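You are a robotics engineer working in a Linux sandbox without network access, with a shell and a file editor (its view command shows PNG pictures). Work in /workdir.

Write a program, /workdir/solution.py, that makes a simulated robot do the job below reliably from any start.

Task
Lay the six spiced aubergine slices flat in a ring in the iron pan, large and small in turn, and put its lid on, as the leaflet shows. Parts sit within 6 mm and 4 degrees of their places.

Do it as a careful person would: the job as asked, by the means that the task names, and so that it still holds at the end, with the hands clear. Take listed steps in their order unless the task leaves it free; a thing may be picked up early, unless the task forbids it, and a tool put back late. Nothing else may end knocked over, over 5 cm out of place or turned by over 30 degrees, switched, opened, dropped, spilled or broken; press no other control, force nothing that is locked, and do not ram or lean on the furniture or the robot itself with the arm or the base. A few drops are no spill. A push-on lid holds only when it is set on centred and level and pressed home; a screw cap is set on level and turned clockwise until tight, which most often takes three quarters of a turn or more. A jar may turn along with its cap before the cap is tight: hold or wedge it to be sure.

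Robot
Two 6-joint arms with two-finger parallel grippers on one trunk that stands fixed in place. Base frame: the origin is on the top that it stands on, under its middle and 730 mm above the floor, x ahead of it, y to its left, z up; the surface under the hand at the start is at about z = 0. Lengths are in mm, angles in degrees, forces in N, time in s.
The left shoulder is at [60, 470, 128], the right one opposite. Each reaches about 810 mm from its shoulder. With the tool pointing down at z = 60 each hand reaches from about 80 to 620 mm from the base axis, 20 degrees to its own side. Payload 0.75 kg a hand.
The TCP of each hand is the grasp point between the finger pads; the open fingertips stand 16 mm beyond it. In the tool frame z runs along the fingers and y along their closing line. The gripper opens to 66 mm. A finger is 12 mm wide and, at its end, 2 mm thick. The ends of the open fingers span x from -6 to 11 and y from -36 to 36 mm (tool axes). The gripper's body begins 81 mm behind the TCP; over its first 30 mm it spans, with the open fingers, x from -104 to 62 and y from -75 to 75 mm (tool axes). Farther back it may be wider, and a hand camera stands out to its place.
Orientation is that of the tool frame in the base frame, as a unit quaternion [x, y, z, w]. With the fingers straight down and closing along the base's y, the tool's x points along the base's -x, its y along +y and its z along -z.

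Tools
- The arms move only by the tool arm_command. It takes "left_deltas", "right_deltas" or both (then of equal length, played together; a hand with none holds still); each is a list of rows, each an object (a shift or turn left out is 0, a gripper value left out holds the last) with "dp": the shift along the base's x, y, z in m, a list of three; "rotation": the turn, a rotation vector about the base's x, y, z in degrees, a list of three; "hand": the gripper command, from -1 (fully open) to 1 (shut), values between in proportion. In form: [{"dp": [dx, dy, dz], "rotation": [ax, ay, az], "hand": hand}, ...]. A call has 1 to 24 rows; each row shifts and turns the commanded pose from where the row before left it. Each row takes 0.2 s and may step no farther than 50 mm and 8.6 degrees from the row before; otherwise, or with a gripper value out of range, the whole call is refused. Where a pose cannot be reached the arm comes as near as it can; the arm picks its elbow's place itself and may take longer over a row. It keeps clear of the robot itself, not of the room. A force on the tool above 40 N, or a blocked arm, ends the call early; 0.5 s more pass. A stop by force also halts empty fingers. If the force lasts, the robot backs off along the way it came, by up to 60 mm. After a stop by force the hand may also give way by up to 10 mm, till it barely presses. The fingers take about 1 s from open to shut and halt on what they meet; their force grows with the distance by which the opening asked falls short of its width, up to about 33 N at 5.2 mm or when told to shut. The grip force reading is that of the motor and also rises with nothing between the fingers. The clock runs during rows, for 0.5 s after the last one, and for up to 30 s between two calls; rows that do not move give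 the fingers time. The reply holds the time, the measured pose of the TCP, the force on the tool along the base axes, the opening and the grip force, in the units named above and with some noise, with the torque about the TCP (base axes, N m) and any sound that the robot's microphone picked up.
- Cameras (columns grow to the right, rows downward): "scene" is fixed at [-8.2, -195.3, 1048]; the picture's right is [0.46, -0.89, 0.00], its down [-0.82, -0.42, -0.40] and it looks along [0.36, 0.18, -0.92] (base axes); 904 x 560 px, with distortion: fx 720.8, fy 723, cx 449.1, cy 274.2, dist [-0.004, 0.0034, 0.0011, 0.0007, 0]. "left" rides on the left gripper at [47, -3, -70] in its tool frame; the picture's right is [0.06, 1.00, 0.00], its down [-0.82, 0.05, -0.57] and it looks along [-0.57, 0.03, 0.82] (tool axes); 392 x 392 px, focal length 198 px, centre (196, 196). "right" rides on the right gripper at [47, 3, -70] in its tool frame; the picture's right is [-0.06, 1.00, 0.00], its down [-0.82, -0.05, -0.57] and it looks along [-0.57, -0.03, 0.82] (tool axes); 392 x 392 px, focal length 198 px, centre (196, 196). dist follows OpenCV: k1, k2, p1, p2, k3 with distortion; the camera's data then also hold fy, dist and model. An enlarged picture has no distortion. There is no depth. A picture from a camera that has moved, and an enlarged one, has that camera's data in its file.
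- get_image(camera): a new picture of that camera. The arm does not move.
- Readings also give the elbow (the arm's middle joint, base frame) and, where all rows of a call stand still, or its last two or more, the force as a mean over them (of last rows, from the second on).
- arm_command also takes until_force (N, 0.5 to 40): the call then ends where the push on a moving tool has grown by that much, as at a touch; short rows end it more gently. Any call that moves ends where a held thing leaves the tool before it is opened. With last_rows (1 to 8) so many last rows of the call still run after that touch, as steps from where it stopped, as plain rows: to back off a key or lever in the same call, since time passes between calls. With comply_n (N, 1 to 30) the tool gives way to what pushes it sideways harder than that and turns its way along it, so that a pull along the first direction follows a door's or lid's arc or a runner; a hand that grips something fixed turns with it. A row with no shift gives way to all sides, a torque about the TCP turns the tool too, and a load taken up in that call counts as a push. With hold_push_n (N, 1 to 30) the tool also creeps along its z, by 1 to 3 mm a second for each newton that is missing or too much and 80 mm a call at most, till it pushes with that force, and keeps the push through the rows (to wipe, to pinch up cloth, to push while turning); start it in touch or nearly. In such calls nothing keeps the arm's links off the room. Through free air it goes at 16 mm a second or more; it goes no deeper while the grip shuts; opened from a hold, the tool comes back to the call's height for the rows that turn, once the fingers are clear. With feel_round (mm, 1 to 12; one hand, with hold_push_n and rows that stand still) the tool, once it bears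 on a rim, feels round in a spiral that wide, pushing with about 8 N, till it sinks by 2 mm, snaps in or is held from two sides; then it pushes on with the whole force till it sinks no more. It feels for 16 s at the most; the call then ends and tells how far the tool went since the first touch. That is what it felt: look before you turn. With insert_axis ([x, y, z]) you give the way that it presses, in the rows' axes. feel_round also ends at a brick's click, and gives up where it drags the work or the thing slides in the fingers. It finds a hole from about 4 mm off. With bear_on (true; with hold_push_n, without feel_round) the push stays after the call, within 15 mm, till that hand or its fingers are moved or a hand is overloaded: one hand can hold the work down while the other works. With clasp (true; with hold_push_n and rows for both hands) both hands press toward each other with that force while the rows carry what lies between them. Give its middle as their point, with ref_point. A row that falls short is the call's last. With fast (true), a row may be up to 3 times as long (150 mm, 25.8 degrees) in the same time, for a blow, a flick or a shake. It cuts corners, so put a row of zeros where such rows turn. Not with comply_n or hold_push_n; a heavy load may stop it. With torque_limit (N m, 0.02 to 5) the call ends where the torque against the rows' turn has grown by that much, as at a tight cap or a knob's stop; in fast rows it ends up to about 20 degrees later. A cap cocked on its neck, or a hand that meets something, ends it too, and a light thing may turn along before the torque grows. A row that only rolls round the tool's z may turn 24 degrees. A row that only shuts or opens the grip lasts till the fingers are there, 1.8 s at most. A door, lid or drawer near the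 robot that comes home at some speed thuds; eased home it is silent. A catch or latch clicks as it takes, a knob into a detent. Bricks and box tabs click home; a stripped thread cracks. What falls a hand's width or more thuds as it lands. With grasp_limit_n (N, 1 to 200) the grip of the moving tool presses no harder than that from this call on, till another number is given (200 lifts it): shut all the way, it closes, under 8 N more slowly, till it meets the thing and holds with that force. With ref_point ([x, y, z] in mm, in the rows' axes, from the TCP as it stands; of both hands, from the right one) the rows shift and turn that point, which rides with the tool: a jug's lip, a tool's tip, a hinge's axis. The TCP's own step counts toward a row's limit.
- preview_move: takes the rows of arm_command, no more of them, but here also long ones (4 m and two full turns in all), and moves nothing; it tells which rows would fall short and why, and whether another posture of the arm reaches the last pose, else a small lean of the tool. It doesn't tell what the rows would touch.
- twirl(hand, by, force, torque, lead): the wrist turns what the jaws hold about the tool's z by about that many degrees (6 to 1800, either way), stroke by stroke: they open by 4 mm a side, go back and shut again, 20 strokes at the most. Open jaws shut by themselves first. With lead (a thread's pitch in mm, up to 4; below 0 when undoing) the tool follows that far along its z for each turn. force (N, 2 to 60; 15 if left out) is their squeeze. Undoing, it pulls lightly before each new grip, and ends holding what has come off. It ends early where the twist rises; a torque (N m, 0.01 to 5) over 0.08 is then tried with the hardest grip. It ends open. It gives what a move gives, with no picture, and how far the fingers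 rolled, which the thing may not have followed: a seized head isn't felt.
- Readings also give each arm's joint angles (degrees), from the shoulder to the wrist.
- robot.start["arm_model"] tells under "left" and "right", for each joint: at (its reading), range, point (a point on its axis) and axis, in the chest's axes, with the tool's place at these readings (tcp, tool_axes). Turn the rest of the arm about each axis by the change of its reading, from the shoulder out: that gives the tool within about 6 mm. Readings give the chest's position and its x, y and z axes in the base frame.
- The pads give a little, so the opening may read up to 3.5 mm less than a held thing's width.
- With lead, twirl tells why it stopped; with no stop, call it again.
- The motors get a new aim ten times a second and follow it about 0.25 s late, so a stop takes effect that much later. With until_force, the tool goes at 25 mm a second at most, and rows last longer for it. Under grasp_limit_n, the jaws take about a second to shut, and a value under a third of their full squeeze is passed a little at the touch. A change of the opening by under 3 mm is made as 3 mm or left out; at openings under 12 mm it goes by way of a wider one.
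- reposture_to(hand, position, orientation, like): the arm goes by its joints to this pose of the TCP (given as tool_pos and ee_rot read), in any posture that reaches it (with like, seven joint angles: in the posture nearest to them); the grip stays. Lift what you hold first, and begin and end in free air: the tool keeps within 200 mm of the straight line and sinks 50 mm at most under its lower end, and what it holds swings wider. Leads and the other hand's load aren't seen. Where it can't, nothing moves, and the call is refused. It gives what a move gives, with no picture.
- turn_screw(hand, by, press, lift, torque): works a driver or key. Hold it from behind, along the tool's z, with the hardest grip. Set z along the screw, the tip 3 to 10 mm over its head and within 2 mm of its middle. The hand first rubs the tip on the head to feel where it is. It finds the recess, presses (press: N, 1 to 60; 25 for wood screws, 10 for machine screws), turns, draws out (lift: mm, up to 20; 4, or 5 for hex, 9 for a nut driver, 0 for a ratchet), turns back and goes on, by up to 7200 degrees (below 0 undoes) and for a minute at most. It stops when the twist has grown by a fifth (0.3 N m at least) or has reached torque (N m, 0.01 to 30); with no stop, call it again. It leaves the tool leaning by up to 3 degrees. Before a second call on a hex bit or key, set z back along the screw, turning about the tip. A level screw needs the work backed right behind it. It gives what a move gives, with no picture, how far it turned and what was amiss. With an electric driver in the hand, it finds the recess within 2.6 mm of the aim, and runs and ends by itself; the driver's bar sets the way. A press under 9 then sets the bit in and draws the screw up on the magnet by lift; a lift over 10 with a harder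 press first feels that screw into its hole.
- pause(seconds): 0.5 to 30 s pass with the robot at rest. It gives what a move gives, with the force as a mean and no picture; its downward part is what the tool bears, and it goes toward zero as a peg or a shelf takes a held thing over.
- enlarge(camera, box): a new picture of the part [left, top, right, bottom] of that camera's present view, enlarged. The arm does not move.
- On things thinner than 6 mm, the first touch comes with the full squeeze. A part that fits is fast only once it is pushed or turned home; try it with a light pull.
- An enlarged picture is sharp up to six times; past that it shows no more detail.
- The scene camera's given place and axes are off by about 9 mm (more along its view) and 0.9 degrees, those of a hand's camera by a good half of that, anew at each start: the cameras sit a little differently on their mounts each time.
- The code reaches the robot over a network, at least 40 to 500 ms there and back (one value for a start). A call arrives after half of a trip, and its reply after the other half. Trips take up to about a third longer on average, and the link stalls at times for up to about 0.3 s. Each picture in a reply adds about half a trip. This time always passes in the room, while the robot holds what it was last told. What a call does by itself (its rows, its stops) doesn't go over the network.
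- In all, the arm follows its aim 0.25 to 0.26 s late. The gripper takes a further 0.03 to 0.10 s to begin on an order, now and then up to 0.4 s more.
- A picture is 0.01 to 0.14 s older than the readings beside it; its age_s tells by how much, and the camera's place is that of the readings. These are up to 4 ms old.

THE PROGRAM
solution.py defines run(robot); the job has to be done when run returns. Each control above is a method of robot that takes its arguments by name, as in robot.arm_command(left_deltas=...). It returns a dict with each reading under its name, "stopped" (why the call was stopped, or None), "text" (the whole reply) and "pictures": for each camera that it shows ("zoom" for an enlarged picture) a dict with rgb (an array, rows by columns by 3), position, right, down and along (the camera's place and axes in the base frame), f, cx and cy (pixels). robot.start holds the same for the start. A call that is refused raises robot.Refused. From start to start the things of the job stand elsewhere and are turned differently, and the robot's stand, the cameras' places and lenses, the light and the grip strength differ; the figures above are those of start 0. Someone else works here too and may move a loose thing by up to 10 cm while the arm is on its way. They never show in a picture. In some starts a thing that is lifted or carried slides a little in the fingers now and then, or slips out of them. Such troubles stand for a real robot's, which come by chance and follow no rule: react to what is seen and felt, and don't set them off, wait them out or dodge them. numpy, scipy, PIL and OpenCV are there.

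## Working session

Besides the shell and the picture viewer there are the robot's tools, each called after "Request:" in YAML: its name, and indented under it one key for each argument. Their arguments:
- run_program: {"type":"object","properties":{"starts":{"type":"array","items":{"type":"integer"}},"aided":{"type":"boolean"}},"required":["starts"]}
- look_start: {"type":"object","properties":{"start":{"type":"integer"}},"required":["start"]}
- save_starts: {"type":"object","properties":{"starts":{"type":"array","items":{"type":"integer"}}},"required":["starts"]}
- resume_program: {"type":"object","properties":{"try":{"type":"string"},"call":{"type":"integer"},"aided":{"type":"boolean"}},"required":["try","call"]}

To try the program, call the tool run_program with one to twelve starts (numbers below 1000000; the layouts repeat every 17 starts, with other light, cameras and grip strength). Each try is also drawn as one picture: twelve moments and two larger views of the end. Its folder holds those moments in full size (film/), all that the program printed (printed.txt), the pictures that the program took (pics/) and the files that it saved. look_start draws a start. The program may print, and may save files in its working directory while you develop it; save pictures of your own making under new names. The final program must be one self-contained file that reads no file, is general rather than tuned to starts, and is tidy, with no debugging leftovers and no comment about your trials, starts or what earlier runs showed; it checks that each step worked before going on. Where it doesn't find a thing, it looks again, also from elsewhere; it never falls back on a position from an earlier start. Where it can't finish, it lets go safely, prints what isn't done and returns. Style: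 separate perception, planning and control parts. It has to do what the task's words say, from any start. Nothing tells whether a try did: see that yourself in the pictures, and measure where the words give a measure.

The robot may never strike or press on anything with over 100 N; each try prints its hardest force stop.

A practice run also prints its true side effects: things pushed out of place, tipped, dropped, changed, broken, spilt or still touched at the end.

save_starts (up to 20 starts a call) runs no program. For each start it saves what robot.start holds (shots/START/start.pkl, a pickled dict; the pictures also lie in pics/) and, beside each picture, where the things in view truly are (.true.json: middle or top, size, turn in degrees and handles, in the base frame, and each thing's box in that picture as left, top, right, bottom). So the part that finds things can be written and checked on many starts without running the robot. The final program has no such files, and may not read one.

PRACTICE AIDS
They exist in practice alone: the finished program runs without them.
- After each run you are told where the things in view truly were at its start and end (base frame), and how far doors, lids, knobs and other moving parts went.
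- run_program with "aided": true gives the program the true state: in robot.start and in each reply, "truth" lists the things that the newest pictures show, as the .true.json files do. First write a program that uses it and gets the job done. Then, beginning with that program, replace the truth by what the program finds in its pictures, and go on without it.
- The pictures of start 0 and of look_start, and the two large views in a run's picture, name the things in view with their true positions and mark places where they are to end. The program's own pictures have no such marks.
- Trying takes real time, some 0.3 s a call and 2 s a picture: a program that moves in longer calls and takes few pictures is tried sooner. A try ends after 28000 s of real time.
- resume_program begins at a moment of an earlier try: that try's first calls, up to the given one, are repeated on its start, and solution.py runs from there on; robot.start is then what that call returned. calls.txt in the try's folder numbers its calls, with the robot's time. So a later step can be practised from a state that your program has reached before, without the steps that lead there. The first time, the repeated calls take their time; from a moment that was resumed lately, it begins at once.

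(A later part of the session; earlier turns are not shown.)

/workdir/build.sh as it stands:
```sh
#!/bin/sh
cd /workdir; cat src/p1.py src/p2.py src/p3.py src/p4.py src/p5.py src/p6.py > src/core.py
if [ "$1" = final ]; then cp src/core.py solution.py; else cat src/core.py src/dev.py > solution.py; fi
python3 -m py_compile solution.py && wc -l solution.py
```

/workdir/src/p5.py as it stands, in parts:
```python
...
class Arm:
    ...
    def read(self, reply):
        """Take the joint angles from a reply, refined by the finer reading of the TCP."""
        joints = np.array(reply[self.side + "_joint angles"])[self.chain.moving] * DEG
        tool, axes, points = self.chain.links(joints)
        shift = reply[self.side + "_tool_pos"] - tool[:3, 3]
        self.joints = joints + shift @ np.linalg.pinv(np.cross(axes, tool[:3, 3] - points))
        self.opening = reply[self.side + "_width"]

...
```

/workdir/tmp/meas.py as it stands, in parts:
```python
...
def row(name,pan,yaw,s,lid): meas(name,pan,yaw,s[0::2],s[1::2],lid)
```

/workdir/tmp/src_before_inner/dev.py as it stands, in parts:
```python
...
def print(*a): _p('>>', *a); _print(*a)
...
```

Request:
run_program:
  starts: [1024,1025,1026,1027,1028,1029,1030,1031,1032,1033,1034,1035]
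  aided: false

```text
start 1024: the program ran to its end; ended at 395 s after 193 calls; force stops 0; side effects: none; picture: runs/031_start1024/film.png
truly, at the start (base frame, mm): iron pan middle [356.0, 0.0, 37.0], turned -90.0 degrees; large spiced slice middle [263.0, 297.0, 25.0], turned -90.0 degrees; small spiced slice middle [263.0, 213.0, 25.0], turned -20.0 degrees; large spiced slice middle [351.0, 213.0, 25.0], turned 50.0 degrees; small spiced slice middle [439.0, 297.0, 25.0], turned 120.0 degrees; large spiced slice middle [439.0, 213.0, 25.0], turned -170.0 degrees; small spiced slice middle [351.0, 297.0, 25.0], turned -100.0 degrees; domed pan lid middle [387.0, -355.0, 43.0], turned -91.0 degrees; red towel middle [271.0, 478.0, 25.0], its own corners [[364.0, 406.0, 1.0], [257.0, 498.0, 1.0], [221.0, 412.0, 1.0], [352.0, 522.0, 1.0]], 21% lying open; slice tray middle [351.0, 255.0, 18.0], turned -90.0 degrees
truly, at the end (base frame, mm): iron pan middle [356.0, 0.0, 37.0], turned -90.0 degrees; large spiced slice middle [409.0, 32.0, 25.0], turned -51.0 degrees; small spiced slice middle [302.0, -31.0, 25.0], turned -32.0 degrees; large spiced slice middle [356.0, -63.0, 25.0], turned 20.0 degrees; small spiced slice middle [354.0, 65.0, 25.0], turned 121.0 degrees; large spiced slice middle [302.0, 35.0, 25.0], turned 138.0 degrees; small spiced slice middle [413.0, -32.0, 25.0], turned -173.0 degrees; domed pan lid middle [354.0, -1.0, 87.0], turned -62.0 degrees; red towel middle [271.0, 478.0, 25.0], its own corners [[364.0, 406.0, 1.0], [257.0, 498.0, 1.0], [221.0, 412.0, 1.0], [352.0, 522.0, 1.0]], 21% lying open; slice tray middle [351.0, 255.0, 18.0], turned -90.0 degrees; white styling board middle [351.0, -20.0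, 6.0], turned -90.0 degrees
Trouble: it is no longer there
Done.

start 1025: the program ran to its end; ended at 303 s after 173 calls; force stops 0; side effects: none; picture: runs/031_start1025/film.png
truly, at the start (base frame, mm): iron pan middle [336.0, 13.0, 37.0], turned -89.0 degrees; large spiced slice middle [239.0, 308.0, 25.0], turned -89.0 degrees; small spiced slice middle [240.0, 224.0, 25.0], turned -19.0 degrees; large spiced slice middle [328.0, 226.0, 25.0], turned 51.0 degrees; small spiced slice middle [414.0, 311.0, 25.0], turned 121.0 degrees; large spiced slice middle [416.0, 227.0, 25.0], turned -169.0 degrees; small spiced slice middle [327.0, 310.0, 25.0], turned -99.0 degrees; domed pan lid middle [344.0, -324.0, 43.0], turned 84.0 degrees; red towel middle [271.0, 478.0, 25.0], its own corners [[364.0, 406.0, 1.0], [257.0, 498.0, 1.0], [221.0, 412.0, 1.0], [352.0, 522.0, 1.0]], 21% lying open; slice tray middle [327.0, 268.0, 18.0], turned -89.0 degrees
truly, at the end (base frame, mm): iron pan middle [336.0, 13.0, 37.0], turned -89.0 degrees; large spiced slice middle [280.0, 43.0, 25.0], turned -104.0 degrees; small spiced slice middle [282.0, -20.0, 25.0], turned -21.0 degrees; large spiced slice middle [390.0, 47.0, 25.0], turned -19.0 degrees; small spiced slice middle [393.0, -17.0, 25.0], turned 50.0 degrees; large spiced slice middle [337.0, -51.0, 25.0], turned 159.0 degrees; small spiced slice middle [334.0, 76.0, 25.0], turned -73.0 degrees; domed pan lid middle [337.0, 11.0, 87.0], turned 117.0 degrees; red towel middle [271.0, 478.0, 25.0], its own corners [[364.0, 406.0, 1.0], [257.0, 498.0, 1.0], [221.0, 412.0, 1.0], [352.0, 522.0, 1.0]], 21% lying open; slice tray middle [327.0, 268.0, 18.0], turned -89.0 degrees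; white styling board middle [332.0, -7.0, 6.0], turned -89.0 degrees
Done.

start 1026: the program ran to its end; ended at 303 s after 178 calls; force stops 0; side effects: none; picture: runs/031_start1026/film.png
truly, at the start (base frame, mm): iron pan middle [332.0, -7.0, 37.0], turned -90.0 degrees; large spiced slice middle [251.0, 271.0, 25.0], turned -89.0 degrees; small spiced slice middle [252.0, 187.0, 25.0], turned -19.0 degrees; large spiced slice middle [340.0, 188.0, 25.0], turned 51.0 degrees; small spiced slice middle [427.0, 273.0, 25.0], turned 121.0 degrees; large spiced slice middle [427.0, 189.0, 25.0], turned -169.0 degrees; small spiced slice middle [339.0, 272.0, 25.0], turned -99.0 degrees; domed pan lid middle [339.0, -333.0, 43.0], turned 166.0 degrees; white styling board middle [342.0, -45.0, 6.0], turned -89.0 degrees; red towel middle [271.0, 428.0, 25.0], its own corners [[364.0, 356.0, 1.0], [257.0, 448.0, 1.0], [221.0, 362.0, 1.0], [352.0, 472.0, 1.0]], 21% lying open; slice tray middle [339.0, 230.0, 18.0], turned -89.0 degrees; pan leaflet middle [646.0, -70.0, 133.0], turned -90.0 degrees
truly, at the end (base frame, mm): iron pan middle [332.0, -7.0, 37.0], turned -90.0 degrees; large spiced slice middle [389.0, 26.0, 25.0], turned -147.0 degrees; small spiced slice middle [332.0, 57.0, 25.0], turned 21.0 degrees; large spiced slice middle [333.0, -72.0, 25.0], turned 32.0 degrees; small spiced slice middle [388.0, -37.0, 25.0], turned 56.0 degrees; large spiced slice middle [277.0, 26.0, 25.0], turned -172.0 degrees; small spiced slice middle [278.0, -40.0, 25.0], turned -121.0 degrees; domed pan lid middle [332.0, -7.0, 87.0], turned -161.0 degrees; red towel middle [271.0, 428.0, 25.0], its own corners [[364.0, 356.0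, 1.0], [257.0, 448.0, 1.0], [221.0, 362.0, 1.0], [352.0, 472.0, 1.0]], 21% lying open; slice tray middle [339.0, 230.0, 18.0], turned -89.0 degrees; white styling board middle [342.0, -45.0, 6.0], turned -89.0 degrees; pan leaflet middle [646.0, -70.0, 133.0], turned -90.0 degrees
Done.

start 1027: the program ran to its end; ended at 315 s after 178 calls; force stops 0; side effects: none; picture: runs/031_start1027/film.png
truly, at the start (base frame, mm): iron pan middle [343.0, 70.0, 37.0], turned -91.0 degrees; large spiced slice middle [257.0, 368.0, 25.0], turned -91.0 degrees; small spiced slice middle [255.0, 284.0, 25.0], turned -21.0 degrees; large spiced slice middle [343.0, 283.0, 25.0], turned 49.0 degrees; small spiced slice middle [433.0, 365.0, 25.0], turned 119.0 degrees; large spiced slice middle [431.0, 281.0, 25.0], turned -171.0 degrees; small spiced slice middle [345.0, 366.0, 25.0], turned -101.0 degrees; domed pan lid middle [274.0, -248.0, 43.0], turned -55.0 degrees; slice tray middle [344.0, 325.0, 18.0], turned -91.0 degrees; red towel middle [271.0, 528.0, 25.0], its own corners [[364.0, 456.0, 1.0], [257.0, 548.0, 1.0], [221.0, 462.0, 1.0], [352.0, 572.0, 1.0]], 21% lying open; white styling board middle [338.0, 50.0, 6.0], turned -91.0 degrees
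truly, at the end (base frame, mm): iron pan middle [343.0, 70.0, 37.0], turned -91.0 degrees; large spiced slice middle [398.0, 101.0, 25.0], turned -64.0 degrees; small spiced slice middle [288.0, 40.0, 25.0], turned -36.0 degrees; large spiced slice middle [342.0, 7.0, 25.0], turned 8.0 degrees; small spiced slice middle [346.0, 134.0, 25.0], turned 133.0 degrees; large spiced slice middle [287.0, 104.0, 25.0], turned 142.0 degrees; small spiced slice middle [399.0, 36.0, 25.0], turned 172.0 degrees; domed pan lid middle [345.0, 68.0, 87.0], turned -57.0 degrees; slice tray middle [344.0, 325.0, 18.0], turned -91.0 degrees; red towel middle [271.0, 528.0, 25.0], its own corners [[364.0, 456.0, 1.0], [257.0, 548.0, 1.0], [221.0, 462.0, 1.0], [352.0, 572.0, 1.0]], 21% lying open; white styling board middle [338.0, 50.0, 6.0], turned -91.0 degrees
Done.

start 1028: the program ran to its end; ended at 332 s after 200 calls; force stops 0; side effects: none; picture: runs/031_start1028/film.png
truly, at the start (base frame, mm): iron pan middle [337.0, 17.0, 37.0], turned -89.0 degrees; large spiced slice middle [237.0, 311.0, 25.0], turned -89.0 degrees; small spiced slice middle [239.0, 227.0, 25.0], turned -19.0 degrees; large spiced slice middle [327.0, 230.0, 25.0], turned 51.0 degrees; small spiced slice middle [412.0, 316.0, 25.0], turned 121.0 degrees; large spiced slice middle [414.0, 232.0, 25.0], turned -169.0 degrees; small spiced slice middle [325.0, 313.0, 25.0], turned -99.0 degrees; domed pan lid middle [361.0, -282.0, 43.0], turned -107.0 degrees; slice tray middle [326.0, 272.0, 18.0], turned -89.0 degrees; red towel middle [271.0, 478.0, 25.0], its own corners [[364.0, 406.0, 1.0], [257.0, 498.0, 1.0], [221.0, 412.0, 1.0], [352.0, 522.0, 1.0]], 21%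 lying open
truly, at the end (base frame, mm): iron pan middle [337.0, 17.0, 37.0], turned -89.0 degrees; large spiced slice middle [281.0, 48.0, 25.0], turned -103.0 degrees; small spiced slice middle [283.0, -16.0, 25.0], turned -20.0 degrees; large spiced slice middle [339.0, -48.0, 25.0], turned 32.0 degrees; small spiced slice middle [395.0, -13.0, 25.0], turned 56.0 degrees; large spiced slice middle [390.0, 49.0, 25.0], turned -121.0 degrees; small spiced slice middle [336.0, 80.0, 25.0], turned -83.0 degrees; domed pan lid middle [334.0, 16.0, 87.0], turned -77.0 degrees; red towel middle [271.0, 478.0, 25.0], its own corners [[364.0, 406.0, 1.0], [257.0, 498.0, 1.0], [221.0, 412.0, 1.0], [352.0, 522.0, 1.0]], 21% lying open; slice tray middle [326.0, 272.0, 18.0], turned -89.0 degrees; white styling board middle [333.0, -3.0, 6.0], turned -89.0 degrees
Trouble: stopped in row 8 (right hand): the held thing left the tool; the commanded pose is now the measured one
Done.

start 1029: the program ran to its end; ended at 342 s after 177 calls; force stops 0; side effects: none; picture: runs/031_start1029/film.png
truly, at the start (base frame, mm): iron pan middle [347.0, -27.0, 37.0], turned -91.0 degrees; large spiced slice middle [260.0, 271.0, 25.0], turned -91.0 degrees; small spiced slice middle [259.0, 188.0, 25.0], turned -21.0 degrees; large spiced slice middle [347.0, 186.0, 25.0], turned 49.0 degrees; small spiced slice middle [436.0, 268.0, 25.0], turned 119.0 degrees; large spiced slice middle [434.0, 184.0, 25.0], turned -171.0 degrees; small spiced slice middle [348.0, 270.0, 25.0], turned -101.0 degrees; domed pan lid middle [285.0, -342.0, 43.0], turned -87.0 degrees; white styling board middle [342.0, -47.0, 6.0], turned -91.0 degrees; slice tray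 middle [347.0, 228.0, 18.0], turned -91.0 degrees; red towel middle [271.0, 428.0, 25.0], its own corners [[364.0, 356.0, 1.0], [257.0, 448.0, 1.0], [221.0, 362.0, 1.0], [351.0, 473.0, 1.0]], 21% lying open; pan leaflet middle [646.0, -70.0, 133.0], turned -90.0 degrees
truly, at the end (base frame, mm): iron pan middle [347.0, -27.0, 37.0], turned -91.0 degrees; large spiced slice middle [293.0, 7.0, 25.0], turned -109.0 degrees; small spiced slice middle [349.0, 37.0, 25.0], turned 32.0 degrees; large spiced slice middle [402.0, 3.0, 25.0], turned 85.0 degrees; small spiced slice middle [403.0, -59.0, 25.0], turned 52.0 degrees; large spiced slice middle [345.0, -89.0, 25.0], turned 163.0 degrees; small spiced slice middle [290.0, -58.0, 25.0], turned -138.0 degrees; domed pan lid middle [346.0, -29.0, 87.0], turned -59.0 degrees; red towel middle [271.0, 428.0, 25.0], its own corners [[364.0, 356.0, 1.0], [257.0, 448.0, 1.0], [221.0, 362.0, 1.0], [351.0, 473.0, 1.0]], 21% lying open; slice tray middle [347.0, 228.0, 18.0], turned -91.0 degrees; white styling board middle [342.0, -47.0, 6.0], turned -91.0 degrees; pan leaflet middle [646.0, -70.0, 133.0], turned -90.0 degrees
Done.

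start 1030: the program ran to its end; ended at 324 s after 182 calls; force stops 0; side effects: none; picture: runs/031_start1030/film.png
truly, at the start (base frame, mm): iron pan middle [356.0, 50.0, 37.0], turned -90.0 degrees; large spiced slice middle [263.0, 347.0, 25.0], turned -90.0 degrees; small spiced slice middle [263.0, 263.0, 25.0], turned -20.0 degrees; large spiced slice middle [351.0, 263.0, 25.0], turned 50.0 degrees; small spiced slice middle [439.0, 347.0, 25.0], turned 120.0 degrees; large spiced slice middle [439.0, 263.0, 25.0], turned -170.0 degrees; small spiced slice middle [351.0, 347.0, 25.0], turned -100.0 degrees; domed pan lid middle [336.0, -278.0, 43.0], turned -21.0 degrees; slice tray middle [351.0, 305.0, 18.0], turned -90.0 degrees; red towel middle [271.0, 528.0, 25.0], its own corners [[364.0, 456.0, 1.0], [257.0, 548.0, 1.0], [221.0, 462.0, 1.0], [352.0, 572.0, 1.0]], 21% lying open; white styling board middle [351.0, 30.0, 6.0], turned -90.0 degrees
truly, at the end (base frame, mm): iron pan middle [356.0, 50.0, 37.0], turned -90.0 degrees; large spiced slice middle [301.0, 84.0, 25.0], turned -117.0 degrees; small spiced slice middle [300.0, 17.0, 25.0], turned -31.0 degrees; large spiced slice middle [357.0, -14.0, 25.0], turned 16.0 degrees; small spiced slice middle [356.0, 114.0, 25.0], turned 112.0 degrees; large spiced slice middle [410.0, 82.0, 25.0], turned -169.0 degrees; small spiced slice middle [410.0, 21.0, 25.0], turned -178.0 degrees; domed pan lid middle [355.0, 49.0, 87.0], turned 5.0 degrees; slice tray middle [351.0, 305.0, 18.0], turned -90.0 degrees; red towel middle [271.0, 528.0, 25.0], its own corners [[364.0, 456.0, 1.0], [257.0, 548.0, 1.0], [221.0, 462.0, 1.0], [352.0, 572.0, 1.0]], 21% lying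 open; white styling board middle [351.0, 30.0, 6.0], turned -90.0 degrees
Done.

start 1031: the program ran to its end; ended at 360 s after 199 calls; force stops 0; side effects: none; picture: runs/031_start1031/film.png
truly, at the start (base frame, mm): iron pan middle [358.0, -7.0, 37.0], turned -94.0 degrees; large spiced slice middle [249.0, 319.0, 25.0], turned -90.0 degrees; small spiced slice middle [249.0, 235.0, 25.0], turned -20.0 degrees; large spiced slice middle [337.0, 235.0, 25.0], turned 50.0 degrees; small spiced slice middle [425.0, 319.0, 25.0], turned 120.0 degrees; large spiced slice middle [425.0, 235.0, 25.0], turned -170.0 degrees; small spiced slice middle [337.0, 319.0, 25.0], turned -100.0 degrees; domed pan lid middle [293.0, -347.0, 43.0], turned 75.0 degrees; white styling board middle [336.0, 2.0, 6.0], turned -90.0 degrees; red towel middle [271.0, 478.0, 25.0], its own corners [[364.0, 406.0, 1.0], [257.0, 498.0, 1.0], [221.0, 412.0, 1.0], [352.0, 522.0, 1.0]], 21% lying open; slice tray middle [337.0, 277.0, 18.0], turned -90.0 degrees; pan leaflet middle [646.0, -20.0, 133.0], turned -90.0 degrees
truly, at the end (base frame, mm): iron pan middle [358.0, -7.0, 37.0], turned -94.0 degrees; large spiced slice middle [305.0, 30.0, 25.0], turned -113.0 degrees; small spiced slice middle [361.0, 56.0, 25.0], turned 12.0 degrees; large spiced slice middle [353.0, -70.0, 25.0], turned 28.0 degrees; small spiced slice middle [412.0, -41.0, 25.0], turned 47.0 degrees; large spiced slice middle [414.0, 21.0, 25.0], turned -159.0 degrees; small spiced slice middle [301.0, -35.0, 25.0], turned -131.0 degrees; domed pan lid middle [358.0, -9.0, 87.0], turned 87.0 degrees; red towel middle [271.0, 478.0, 25.0], its own corners [[364.0, 406.0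, 1.0], [257.0, 498.0, 1.0], [221.0, 412.0, 1.0], [352.0, 522.0, 1.0]], 21% lying open; slice tray middle [337.0, 277.0, 18.0], turned -90.0 degrees
Trouble: it is no longer there
Done.

start 1032: the program ran to its end; ended at 292 s after 174 calls; force stops 0; side effects: none; picture: runs/031_start1032/film.png
truly, at the start (base frame, mm): iron pan middle [340.0, 24.0, 37.0], turned -89.0 degrees; large spiced slice middle [243.0, 319.0, 25.0], turned -89.0 degrees; small spiced slice middle [244.0, 235.0, 25.0], turned -19.0 degrees; large spiced slice middle [332.0, 237.0, 25.0], turned 51.0 degrees; small spiced slice middle [419.0, 322.0, 25.0], turned 121.0 degrees; large spiced slice middle [420.0, 238.0, 25.0], turned -169.0 degrees; small spiced slice middle [331.0, 320.0, 25.0], turned -99.0 degrees; domed pan lid middle [255.0, -271.0, 43.0], turned 95.0 degrees; red towel middle [271.0, 478.0, 25.0], its own corners [[364.0, 406.0, 1.0], [257.0, 498.0, 1.0], [221.0, 412.0, 1.0], [352.0, 522.0, 1.0]], 21% lying open; slice tray middle [332.0, 279.0, 18.0], turned -89.0 degrees
truly, at the end (base frame, mm): iron pan middle [340.0, 24.0, 37.0], turned -89.0 degrees; large spiced slice middle [394.0, 57.0, 25.0], turned -166.0 degrees; small spiced slice middle [287.0, -9.0, 25.0], turned -23.0 degrees; large spiced slice middle [343.0, -39.0, 25.0], turned 25.0 degrees; small spiced slice middle [398.0, -7.0, 25.0], turned 44.0 degrees; large spiced slice middle [285.0, 55.0, 25.0], turned -168.0 degrees; small spiced slice middle [340.0, 88.0, 25.0], turned -95.0 degrees; domed pan lid middle [338.0, 20.0, 87.0], turned 90.0 degrees; red towel middle [271.0, 478.0, 25.0], its own corners [[364.0, 406.0, 1.0], [257.0, 498.0, 1.0],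 [221.0, 412.0, 1.0], [352.0, 522.0, 1.0]], 21% lying open; slice tray middle [332.0, 279.0, 18.0], turned -89.0 degrees
Done.

start 1033: the program ran to its end; ended at 368 s after 171 calls; force stops 0; side effects: none; picture: runs/031_start1033/film.png
truly, at the start (base frame, mm): iron pan middle [345.0, -7.0, 37.0], turned 177.0 degrees; large spiced slice middle [246.0, 307.0, 25.0], turned -91.0 degrees; small spiced slice middle [245.0, 223.0, 25.0], turned -21.0 degrees; large spiced slice middle [333.0, 222.0, 25.0], turned 49.0 degrees; small spiced slice middle [422.0, 304.0, 25.0], turned 119.0 degrees; large spiced slice middle [420.0, 220.0, 25.0], turned -171.0 degrees; small spiced slice middle [334.0, 306.0, 25.0], turned -101.0 degrees; domed pan lid middle [365.0, -326.0, 43.0], turned 85.0 degrees; red towel middle [271.0, 478.0, 25.0], its own corners [[364.0, 406.0, 1.0], [257.0, 498.0, 1.0], [221.0, 412.0, 1.0], [352.0, 522.0, 1.0]], 21% lying open; slice tray middle [333.0, 264.0, 18.0], turned -91.0 degrees
truly, at the end (base frame, mm): iron pan middle [345.0, -7.0, 37.0], turned 177.0 degrees; large spiced slice middle [380.0, 48.0, 25.0], turned -132.0 degrees; small spiced slice middle [317.0, 50.0, 25.0], turned 44.0 degrees; large spiced slice middle [375.0, -62.0, 25.0], turned 37.0 degrees; small spiced slice middle [409.0, -7.0, 25.0], turned 69.0 degrees; large spiced slice middle [281.0, -2.0, 25.0], turned 173.0 degrees; small spiced slice middle [310.0, -60.0, 25.0], turned -126.0 degrees; domed pan lid middle [346.0, -7.0, 87.0], turned 113.0 degrees; red towel middle [271.0, 478.0, 25.0], its own corners [[364.0, 406.0, 1.0], [257.0, 498.0, 1.0], [221.0, 412.0, 1.0], [352.0, 522.0, 1.0]], 21% lying open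; slice tray middle [333.0, 264.0, 18.0], turned -91.0 degrees
Done.

start 1034: the program ran to its end; ended at 302 s after 179 calls; force stops 0; side effects: none; picture: runs/031_start1034/film.png
truly, at the start (base frame, mm): iron pan middle [356.0, 0.0, 37.0], turned -90.0 degrees; large spiced slice middle [263.0, 297.0, 25.0], turned -90.0 degrees; small spiced slice middle [263.0, 213.0, 25.0], turned -20.0 degrees; large spiced slice middle [351.0, 213.0, 25.0], turned 50.0 degrees; small spiced slice middle [439.0, 297.0, 25.0], turned 120.0 degrees; large spiced slice middle [439.0, 213.0, 25.0], turned -170.0 degrees; small spiced slice middle [351.0, 297.0, 25.0], turned -100.0 degrees; domed pan lid middle [325.0, -369.0, 43.0], turned 65.0 degrees; red towel middle [271.0, 478.0, 25.0], its own corners [[364.0, 406.0, 1.0], [257.0, 498.0, 1.0], [221.0, 412.0, 1.0], [352.0, 522.0, 1.0]], 21% lying open; slice tray middle [351.0, 255.0, 18.0], turned -90.0 degrees
truly, at the end (base frame, mm): iron pan middle [356.0, 0.0, 37.0], turned -90.0 degrees; large spiced slice middle [410.0, 35.0, 25.0], turned -47.0 degrees; small spiced slice middle [412.0, -31.0, 25.0], turned -59.0 degrees; large spiced slice middle [355.0, -65.0, 25.0], turned 35.0 degrees; small spiced slice middle [356.0, 64.0, 25.0], turned -159.0 degrees; large spiced slice middle [300.0, 33.0, 25.0], turned 143.0 degrees; small spiced slice middle [301.0, -33.0, 25.0], turned -129.0 degrees; domed pan lid middle [357.0, -1.0, 87.0], turned 106.0 degrees; red towel middle [271.0, 478.0, 25.0], its own corners [[364.0, 406.0, 1.0], [257.0, 498.0, 1.0], [221.0, 412.0, 1.0], [352.0, 522.0, 1.0]], 21% lying open; slice tray middle [351.0, 255.0, 18.0], turned -90.0 degrees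; white styling board middle [351.0, -20.0, 6.0], turned -90.0 degrees
Done.

start 1035: the program ran to its end; ended at 333 s after 186 calls; force stops 0; side effects: none; picture: runs/031_start1035/film.png
truly, at the start (base frame, mm): iron pan middle [356.0, 0.0, 37.0], turned -90.0 degrees; large spiced slice middle [263.0, 297.0, 25.0], turned -90.0 degrees; small spiced slice middle [263.0, 213.0, 25.0], turned -20.0 degrees; large spiced slice middle [351.0, 213.0, 25.0], turned 50.0 degrees; small spiced slice middle [439.0, 297.0, 25.0], turned 120.0 degrees; large spiced slice middle [439.0, 213.0, 25.0], turned -170.0 degrees; small spiced slice middle [351.0, 297.0, 25.0], turned -100.0 degrees; domed pan lid middle [327.0, -319.0, 43.0], turned -153.0 degrees; white styling board middle [351.0, -20.0, 6.0], turned -90.0 degrees; red towel middle [271.0, 478.0, 25.0], its own corners [[364.0, 406.0, 1.0], [257.0, 498.0, 1.0], [221.0, 412.0, 1.0], [351.0, 523.0, 1.0]], 21% lying open; slice tray middle [351.0, 255.0, 18.0], turned -90.0 degrees; pan leaflet middle [648.0, -7.0, 133.0], turned -89.0 degrees
truly, at the end (base frame, mm): iron pan middle [356.0, 0.0, 37.0], turned -90.0 degrees; large spiced slice middle [410.0, 33.0, 25.0], turned -41.0 degrees; small spiced slice middle [301.0, -31.0, 25.0], turned -23.0 degrees; large spiced slice middle [302.0, 33.0, 25.0], turned 35.0 degrees; small spiced slice middle [412.0, -31.0, 25.0], turned 60.0 degrees; large spiced slice middle [354.0, -65.0, 25.0], turned 164.0 degrees; small spiced slice middle [356.0, 63.0, 25.0], turned -89.0 degrees; domed pan lid middle [355.0, 0.0, 87.0], turned -123.0 degrees; red towel middle [271.0, 478.0, 25.0], its own corners [[364.0, 406.0,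 1.0], [257.0, 498.0, 1.0], [221.0, 412.0, 1.0], [351.0, 523.0, 1.0]], 21% lying open; slice tray middle [351.0, 255.0, 18.0], turned -90.0 degrees; white styling board middle [351.0, -20.0, 6.0], turned -90.0 degrees
Done.
```

```bash
cd /workdir/tmp; cat meas.py; python3 -c "
from meas import *
row(1024,(356,0),-90,[(409,32),(302,-31),(356,-63),(354,65),(302,35),(413,-32)],(354,-1))
row(1025,(336,13),-89,[(280,43),(282,-20),(390,47),(393,-17),(337,-51),(334,76)],(337,11))
row(1026,(332,-7),-90,[(389,26),(332,57),(333,-72),(388,-37),(277,26),(278,-40)],(332,-7))
row(1027,(343,70),-91,[(398,101),(288,40),(342,7),(346,134),(287,104),(399,36)],(345,68))
row(1028,(337,17),-89,[(281,48),(283,-16),(339,-48),(395,-13),(390,49),(336,80)],(334,16))
row(1029,(347,-27),-91,[(293,7),(349,37),(402,3),(403,-59),(345,-89),(290,-58)],(346,-29))
row(1030,(356,50),-90,[(301,84),(300,17),(357,-14),(356,114),(410,82),(410,21)],(355,49))
row(1031,(358,-7),-94,[(305,30),(361,56),(353,-70),(412,-41),(414,21),(301,-35)],(358,-9))
row(1032,(340,24),-89,[(394,57),(287,-9),(343,-39),(398,-7),(285,55),(340,88)],(338,20))
row(1033,(345,-7),177,[(380,48),(317,50),(375,-62),(409,-7),(281,-2),(310,-60)],(346,-7))
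row(1034,(356,0),-90,[(410,35),(412,-31),(355,-65),(356,64),(300,33),(301,-33)],(357,-1))
row(1035,(356,0),-90,[(410,33),(301,-31),(302,33),(412,-31),(354,-65),(356,63)],(355,0))
"; ls /workdir/runs/031_start1024 /workdir/runs/031_start1024/pics | head -80
```

```text
import numpy as np
def meas(name,pan,yaw,large,small,lid):
    out=[]
    for pts,off in ((large,0),(small,60)):
        for k in range(3):
            a=np.radians(yaw+off+120*k); p=np.array(pan)+64*np.array([np.cos(a),np.sin(a)])
            out.append(min(np.linalg.norm(np.array(q)-p) for q in pts))
    print(name,np.round(out,1),'worst %.1f'%max(out),'lid %.1f'%np.linalg.norm(np.subtract(lid,pan)))
def row(name,pan,yaw,s,lid): meas(name,pan,yaw,s[0::2],s[1::2],lid)
1024 [1.  2.4 3.3 1.6 2.2 1.7] worst 3.3 lid 2.2
1025 [0.1 1.3 1.  1.5 1.3 0.9] worst 1.5 lid 2.2
1026 [1.4 1.9 1.1 2.1 0.  1.7] worst 2.1 lid 0.0
1027 [1.  1.  1.5 1.5 1.9 1.4] worst 1.9 lid 2.8
1028 [1.3 2.1 0.  2.3 1.  0.9] worst 2.3 lid 3.2
1029 [2.2 1.4 1.3 1.5 0.9 1. ] worst 2.2 lid 2.2
1030 [1.  1.4 2.  3.3 0.  1.2] worst 3.3 lid 1.4
1031 [1.  1.5 1.2 2.  1.7 0.5] worst 2.0 lid 2.0
1032 [2.1 0.9 1.  2.  1.1 1.9] worst 2.1 lid 4.5
1033 [1.7 2.2 1.3 0.7 3.4 1.1] worst 3.4 lid 1.0
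1034 [1.4 3.3 1.2 1.2 0.  1.1] worst 3.3 lid 1.4
1035 [2.2 1.7 1.7 1.2 1.  1.1] worst 2.2 lid 1.0
/workdir/runs/031_start1024:
calls.txt
film
film.png
pics
printed.txt
solution.py

/workdir/runs/031_start1024/pics:
000_left.json
000_left.png
000_right.json
000_right.png
000_scene.json
000_scene.png
004_left.json
004_left.png
006_left.json
006_left.png
009_left.json
009_left.png
011_left.json
011_left.png
015_left.json
015_left.png
017_left.json
017_left.png
024_left.json
024_left.png
028_left.json
028_left.png
042_left.json
042_left.png
046_left.json
046_left.png
048_left.json
048_left.png
055_left.json
055_left.png
061_left.json
061_left.png
073_left.json
073_left.png
077_left.json
077_left.png
080_left.json
080_left.png
087_left.json
087_left.png
089_left.json
089_left.png
096_left.json
096_left.png
100_left.json
100_left.png
102_left.json
102_left.png
108_left.json
108_left.png
112_left.json
112_left.png
120_left.json
120_left.png
124_left.json
124_left.png
126_left.json
126_left.png
132_left.json
132_left.png
139_left.json
139_left.png
145_left.json
145_left.png
149_left.json
149_left.png
151_left.json
151_left.png
157_left.json
157_left.png
159_left.json
```

View /workdir/runs/031_start1033/film.png

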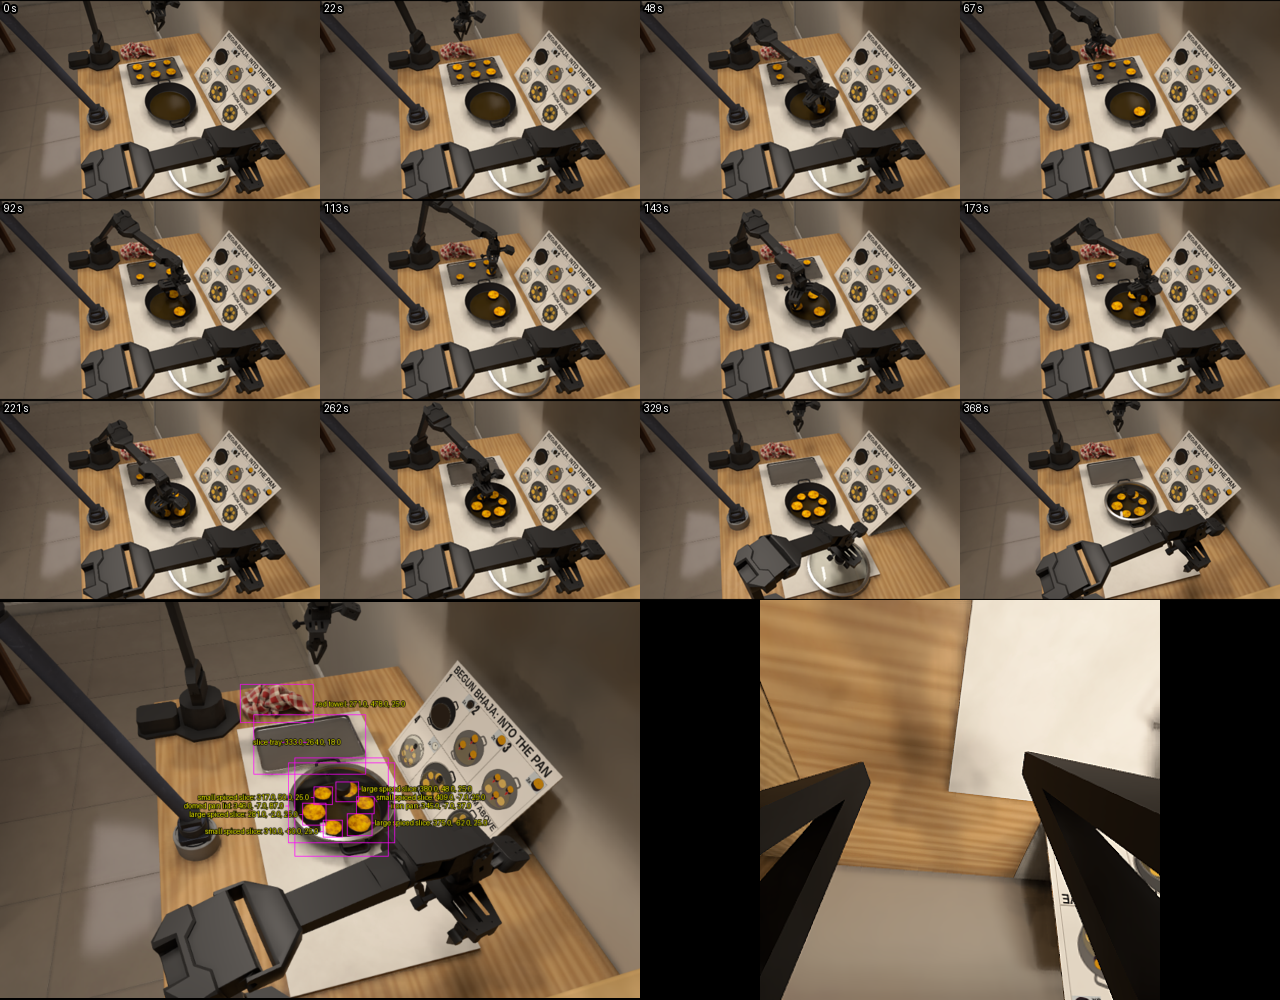

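View /workdir/runs/031_start1028/film.png

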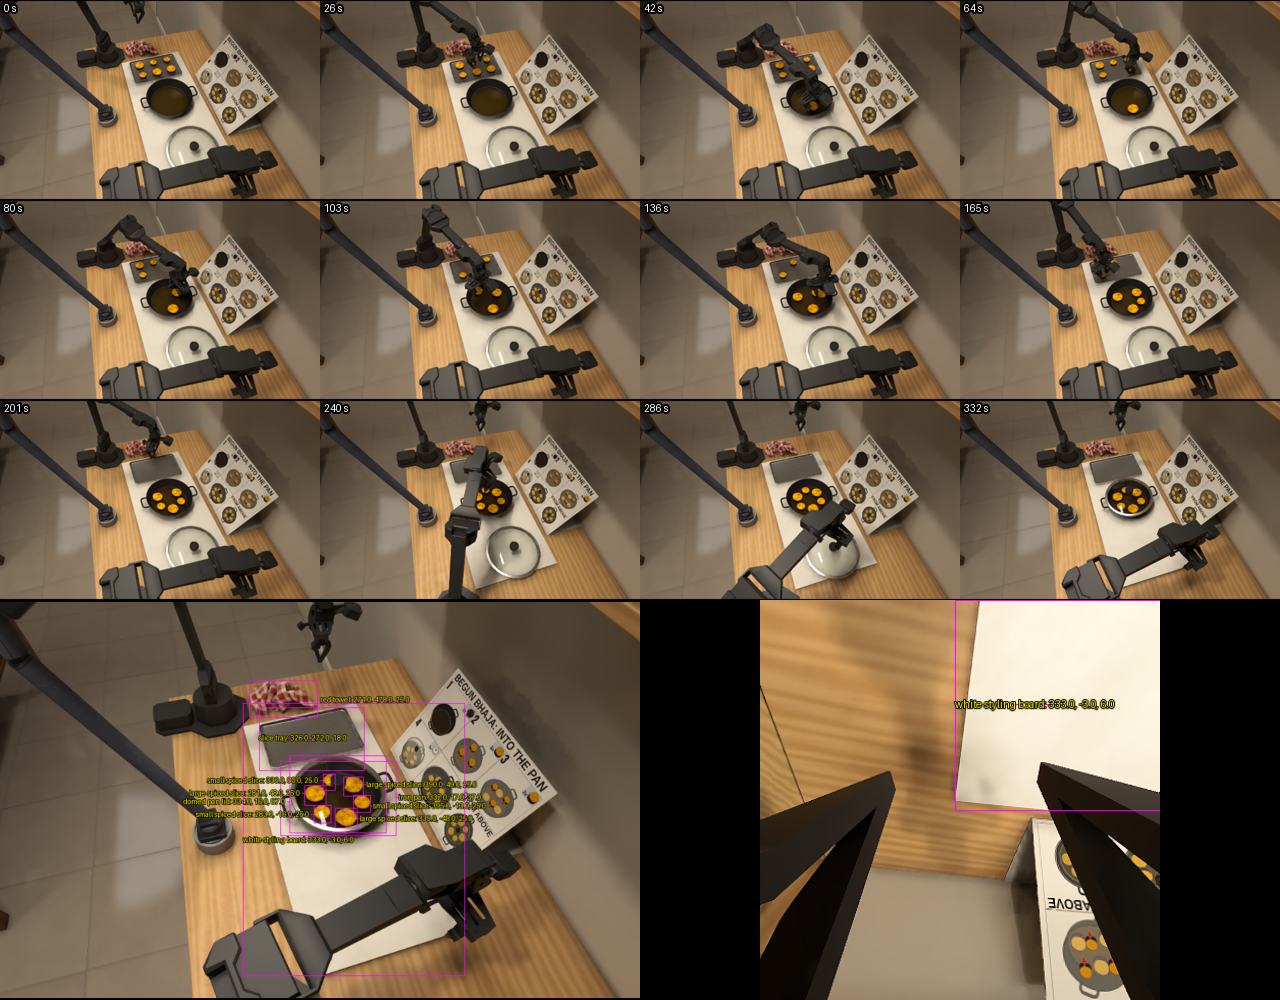

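```bash
cd /workdir/runs; for s in 1024 1031 1028; do echo == $s; grep -n get_image 031_start$s/calls.txt | cut -c1-70 | tail -22; done; tail -75 031_start1028/calls.txt | cut -c1-160 | head -50
```

```text
== 1024
130:130 254.7 s get_image
136:136 264.5 s get_image
139:139 271.2 s get_image
141:141 275.0 s get_image
143:143 280.6 s get_image
147:147 292.2 s get_image
149:149 296.3 s get_image
151:151 302.2 s get_image
153:153 307.4 s get_image
155:155 312.0 s get_image
158:158 318.2 s get_image
161:161 325.5 s get_image
163:163 330.0 s get_image
165:165 335.8 s get_image
167:167 341.1 s get_image
169:169 345.2 s get_image
172:172 351.0 s get_image
174:174 353.8 s get_image
180:180 367.0 s get_image
182:182 369.3 s get_image
190:190 384.9 s get_image
192:192 389.8 s get_image
== 1031
140:140 242.4 s get_image
142:142 245.9 s get_image
144:144 250.6 s get_image
147:147 256.9 s get_image
149:149 262.2 s get_image
151:151 266.1 s get_image
153:153 271.3 s get_image
155:155 276.0 s get_image
157:157 279.9 s get_image
160:160 286.6 s get_image
162:162 289.1 s get_image
165:165 295.3 s get_image
167:167 299.3 s get_image
169:169 304.2 s get_image
171:171 309.2 s get_image
173:173 312.3 s get_image
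176:176 318.5 s get_image
178:178 321.1 s get_image
184:184 333.0 s get_image
188:188 337.4 s get_image
196:196 350.2 s get_image
198:198 354.6 s get_image
== 1028
134:134 214.0 s get_image
137:137 219.1 s get_image
139:139 222.2 s get_image
141:141 226.6 s get_image
145:145 236.9 s get_image
147:147 240.5 s get_image
149:149 245.6 s get_image
151:151 250.2 s get_image
153:153 253.4 s get_image
156:156 258.8 s get_image
158:158 260.8 s get_image
165:165 272.9 s get_image
167:167 276.3 s get_image
169:169 281.5 s get_image
171:171 286.1 s get_image
173:173 289.1 s get_image
176:176 294.1 s get_image
178:178 296.1 s get_image
184:184 307.5 s get_image
189:189 312.5 s get_image
197:197 323.1 s get_image
199:199 327.4 s get_image
126 204.1 s get_image
127 206.1 s arm_command
128 206.1 s get_image
129 207.9 s arm_command
130 209.1 s arm_command
131 210.4 s arm_command
132 212.0 s arm_command
133 214.0 s arm_command
134 214.0 s get_image
135 217.7 s arm_command
136 219.1 s arm_command
137 219.1 s get_image
138 222.2 s arm_command
139 222.2 s get_image
140 226.6 s arm_command
141 226.6 s get_image
142 231.3 s arm_command
143 232.3 s reposture_to
144 236.9 s arm_command
145 236.9 s get_image
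146 240.5 s arm_command
147 240.5 s get_image
148 245.6 s arm_command
149 245.6 s get_image
150 250.2 s arm_command
151 250.2 s get_image
152 253.3 s arm_command
153 253.4 s get_image
154 257.4 s arm_command
155 258.7 s arm_command
156 258.8 s get_image
157 260.7 s arm_command
158 260.8 s get_image
159 262.8 s arm_command
160 264.3 s arm_command
161 266.3 s arm_command
162 268.1 s arm_command
163 271.4 s arm_command
164 272.8 s arm_command
165 272.9 s get_image
166 276.3 s arm_command
167 276.3 s get_image
168 281.4 s arm_command
169 281.5 s get_image
170 286.1 s arm_command
171 286.1 s get_image
172 289.0 s arm_command
173 289.1 s get_image
174 292.7 s arm_command
175 294.1 s arm_command
```

```bash
cd /workdir/tmp; cat > sheet_right.py <<'E'
import sys,glob,cv2,numpy as np,os
for s in sys.argv[1:]:
    fs=sorted(glob.glob(f'/workdir/runs/031_start{s}/pics/*_right.png'))[1:]
    ims=[]
    for f in fs:
        im=cv2.resize(cv2.imread(f),(230,230)); cv2.putText(im,os.path.basename(f)[:3],(3,18),0,0.6,(0,0,255),2); ims.append(im)
    while len(ims)%6: ims.append(np.zeros_like(ims[0]))
    cv2.imwrite(f'sheet_{s}.png',np.vstack([np.hstack(ims[i:i+6]) for i in range(0,len(ims),6)]))
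E
python3 sheet_right.py 1024 1031 1028
```

```text
(no output)
```

View /workdir/tmp/sheet_1024.png

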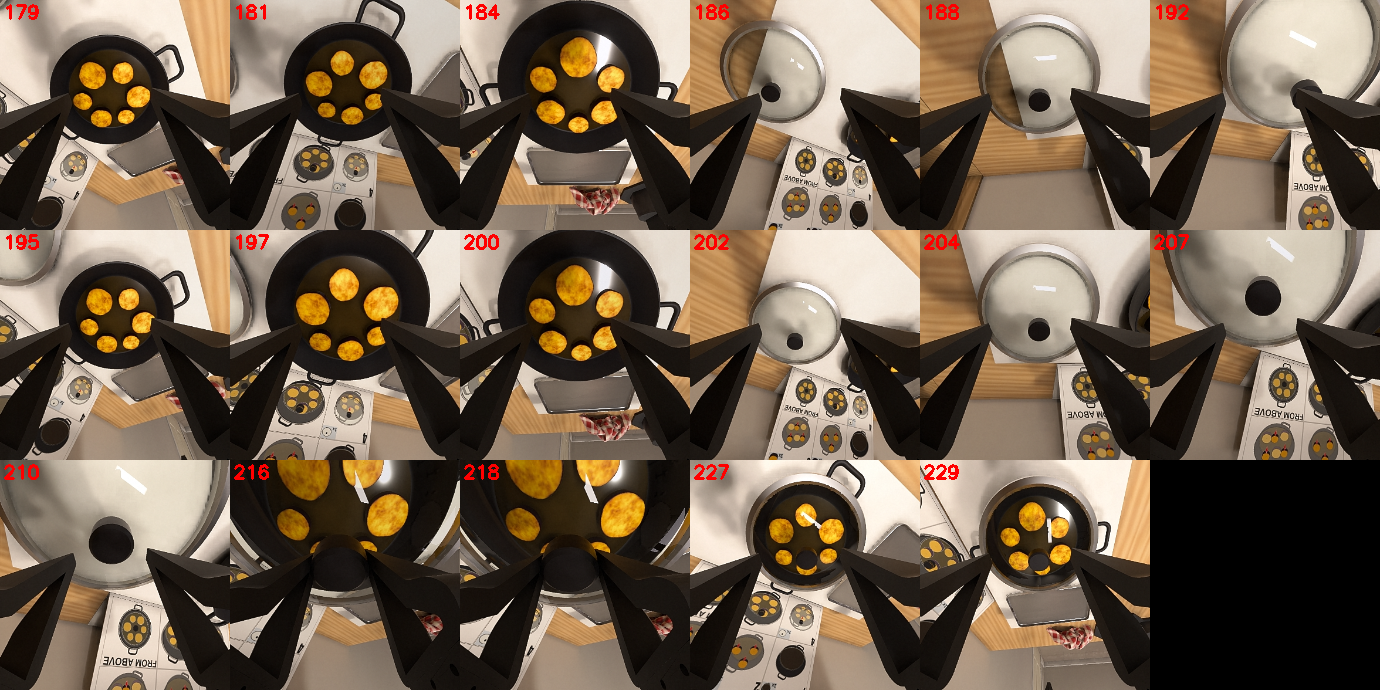

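View /workdir/tmp/sheet_1031.png

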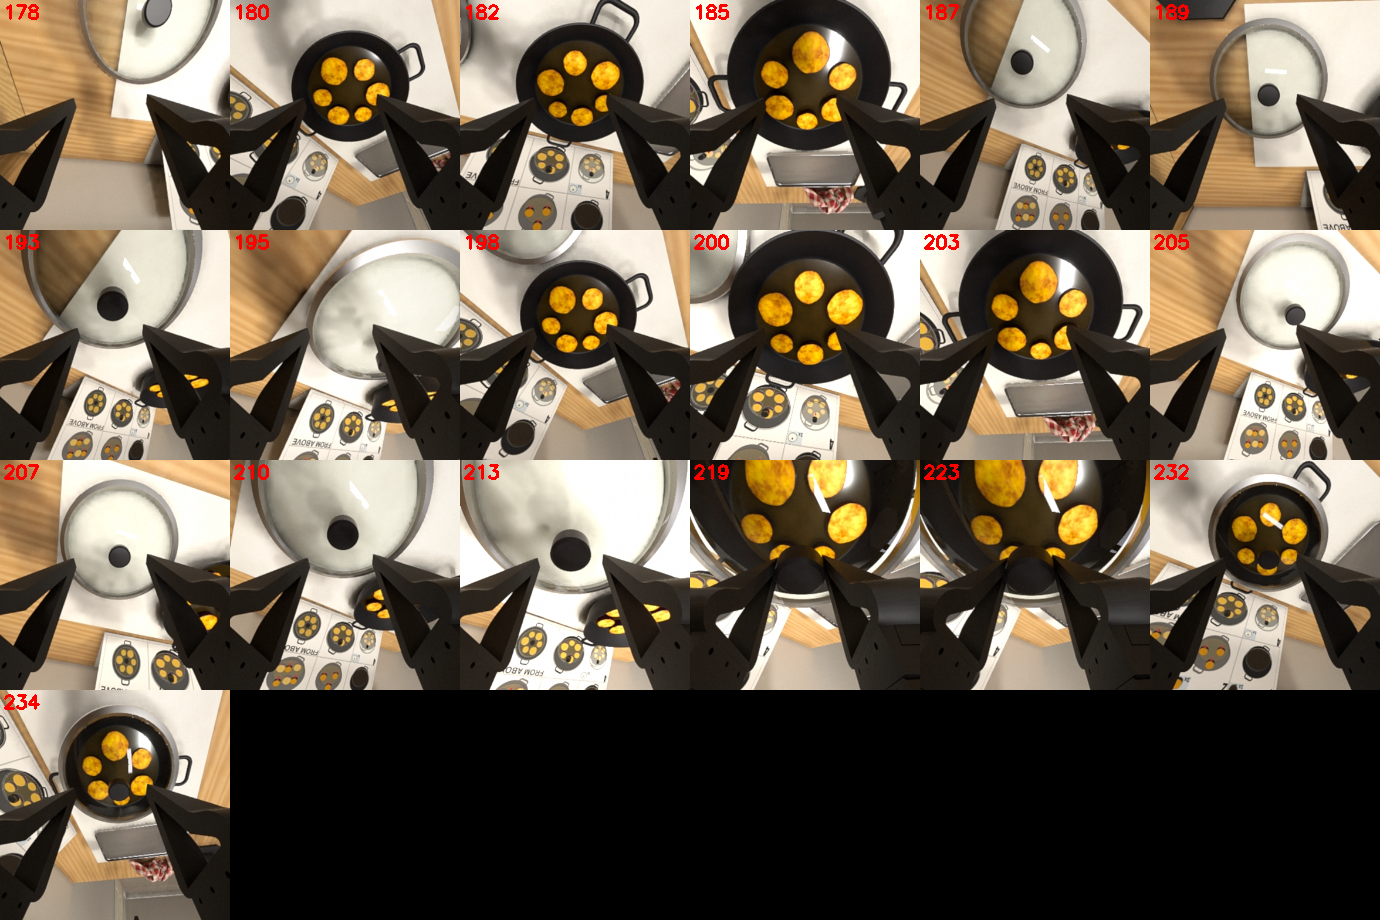

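View /workdir/tmp/sheet_1028.png

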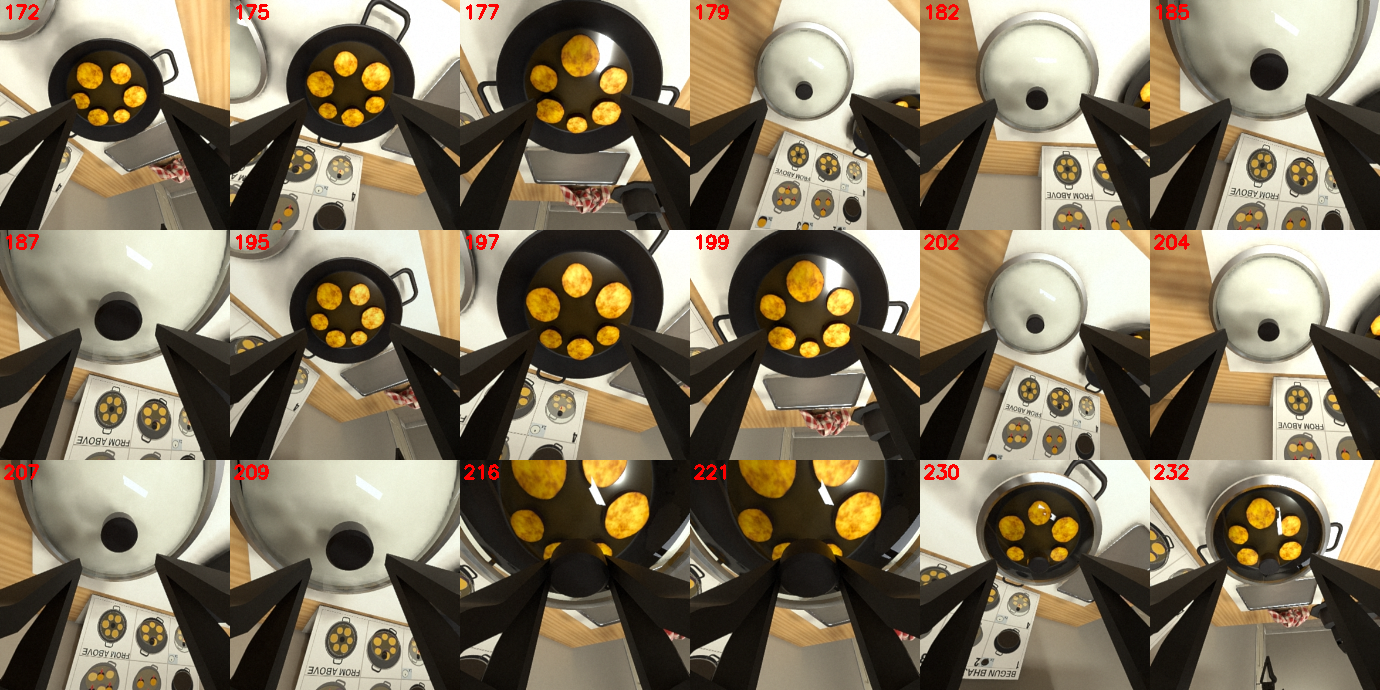

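```bash
cd /workdir; cp solution.py tmp/solution_031.py; python3 - <<'E'
import re
s=open('src/p5.py').read()
open('src/p5.py','w').write(s.rstrip('\n')+'\n')
print(repr(open('src/p6.py').read()[:30]))
E
./build.sh final; diff tmp/solution_031.py solution.py; python3 - <<'E'
import re
s=open('/workdir/solution.py').read()
print([s[:m.start()].count('\n')+1 for m in re.finditer(r'\n\n\n\n',s)], max(map(len,s.splitlines())))
E
grep -n -B4 "^# The job" solution.py
```

```text
'\n# ---------------------------'
1780 solution.py
1513,1514d1512
< 
< 
[] 100
1510-        elif SIDES[self.side] * (rest - self.tool())[1, 3] > 20 or self.tool()[2, 3] < 150:
1511-            self.travel(rest)
1512-
1513-# ---------------------------------------------------------------------------
1514:# The job
```

```bash
cd /workdir; echo >> src/p5.py; ./build.sh final; diff tmp/solution_031.py solution.py; grep -n -B4 "^# The job" solution.py
```

```text
1781 solution.py
1514d1513
< 
1511-            self.travel(rest)
1512-
1513-
1514-# ---------------------------------------------------------------------------
1515:# The job
```

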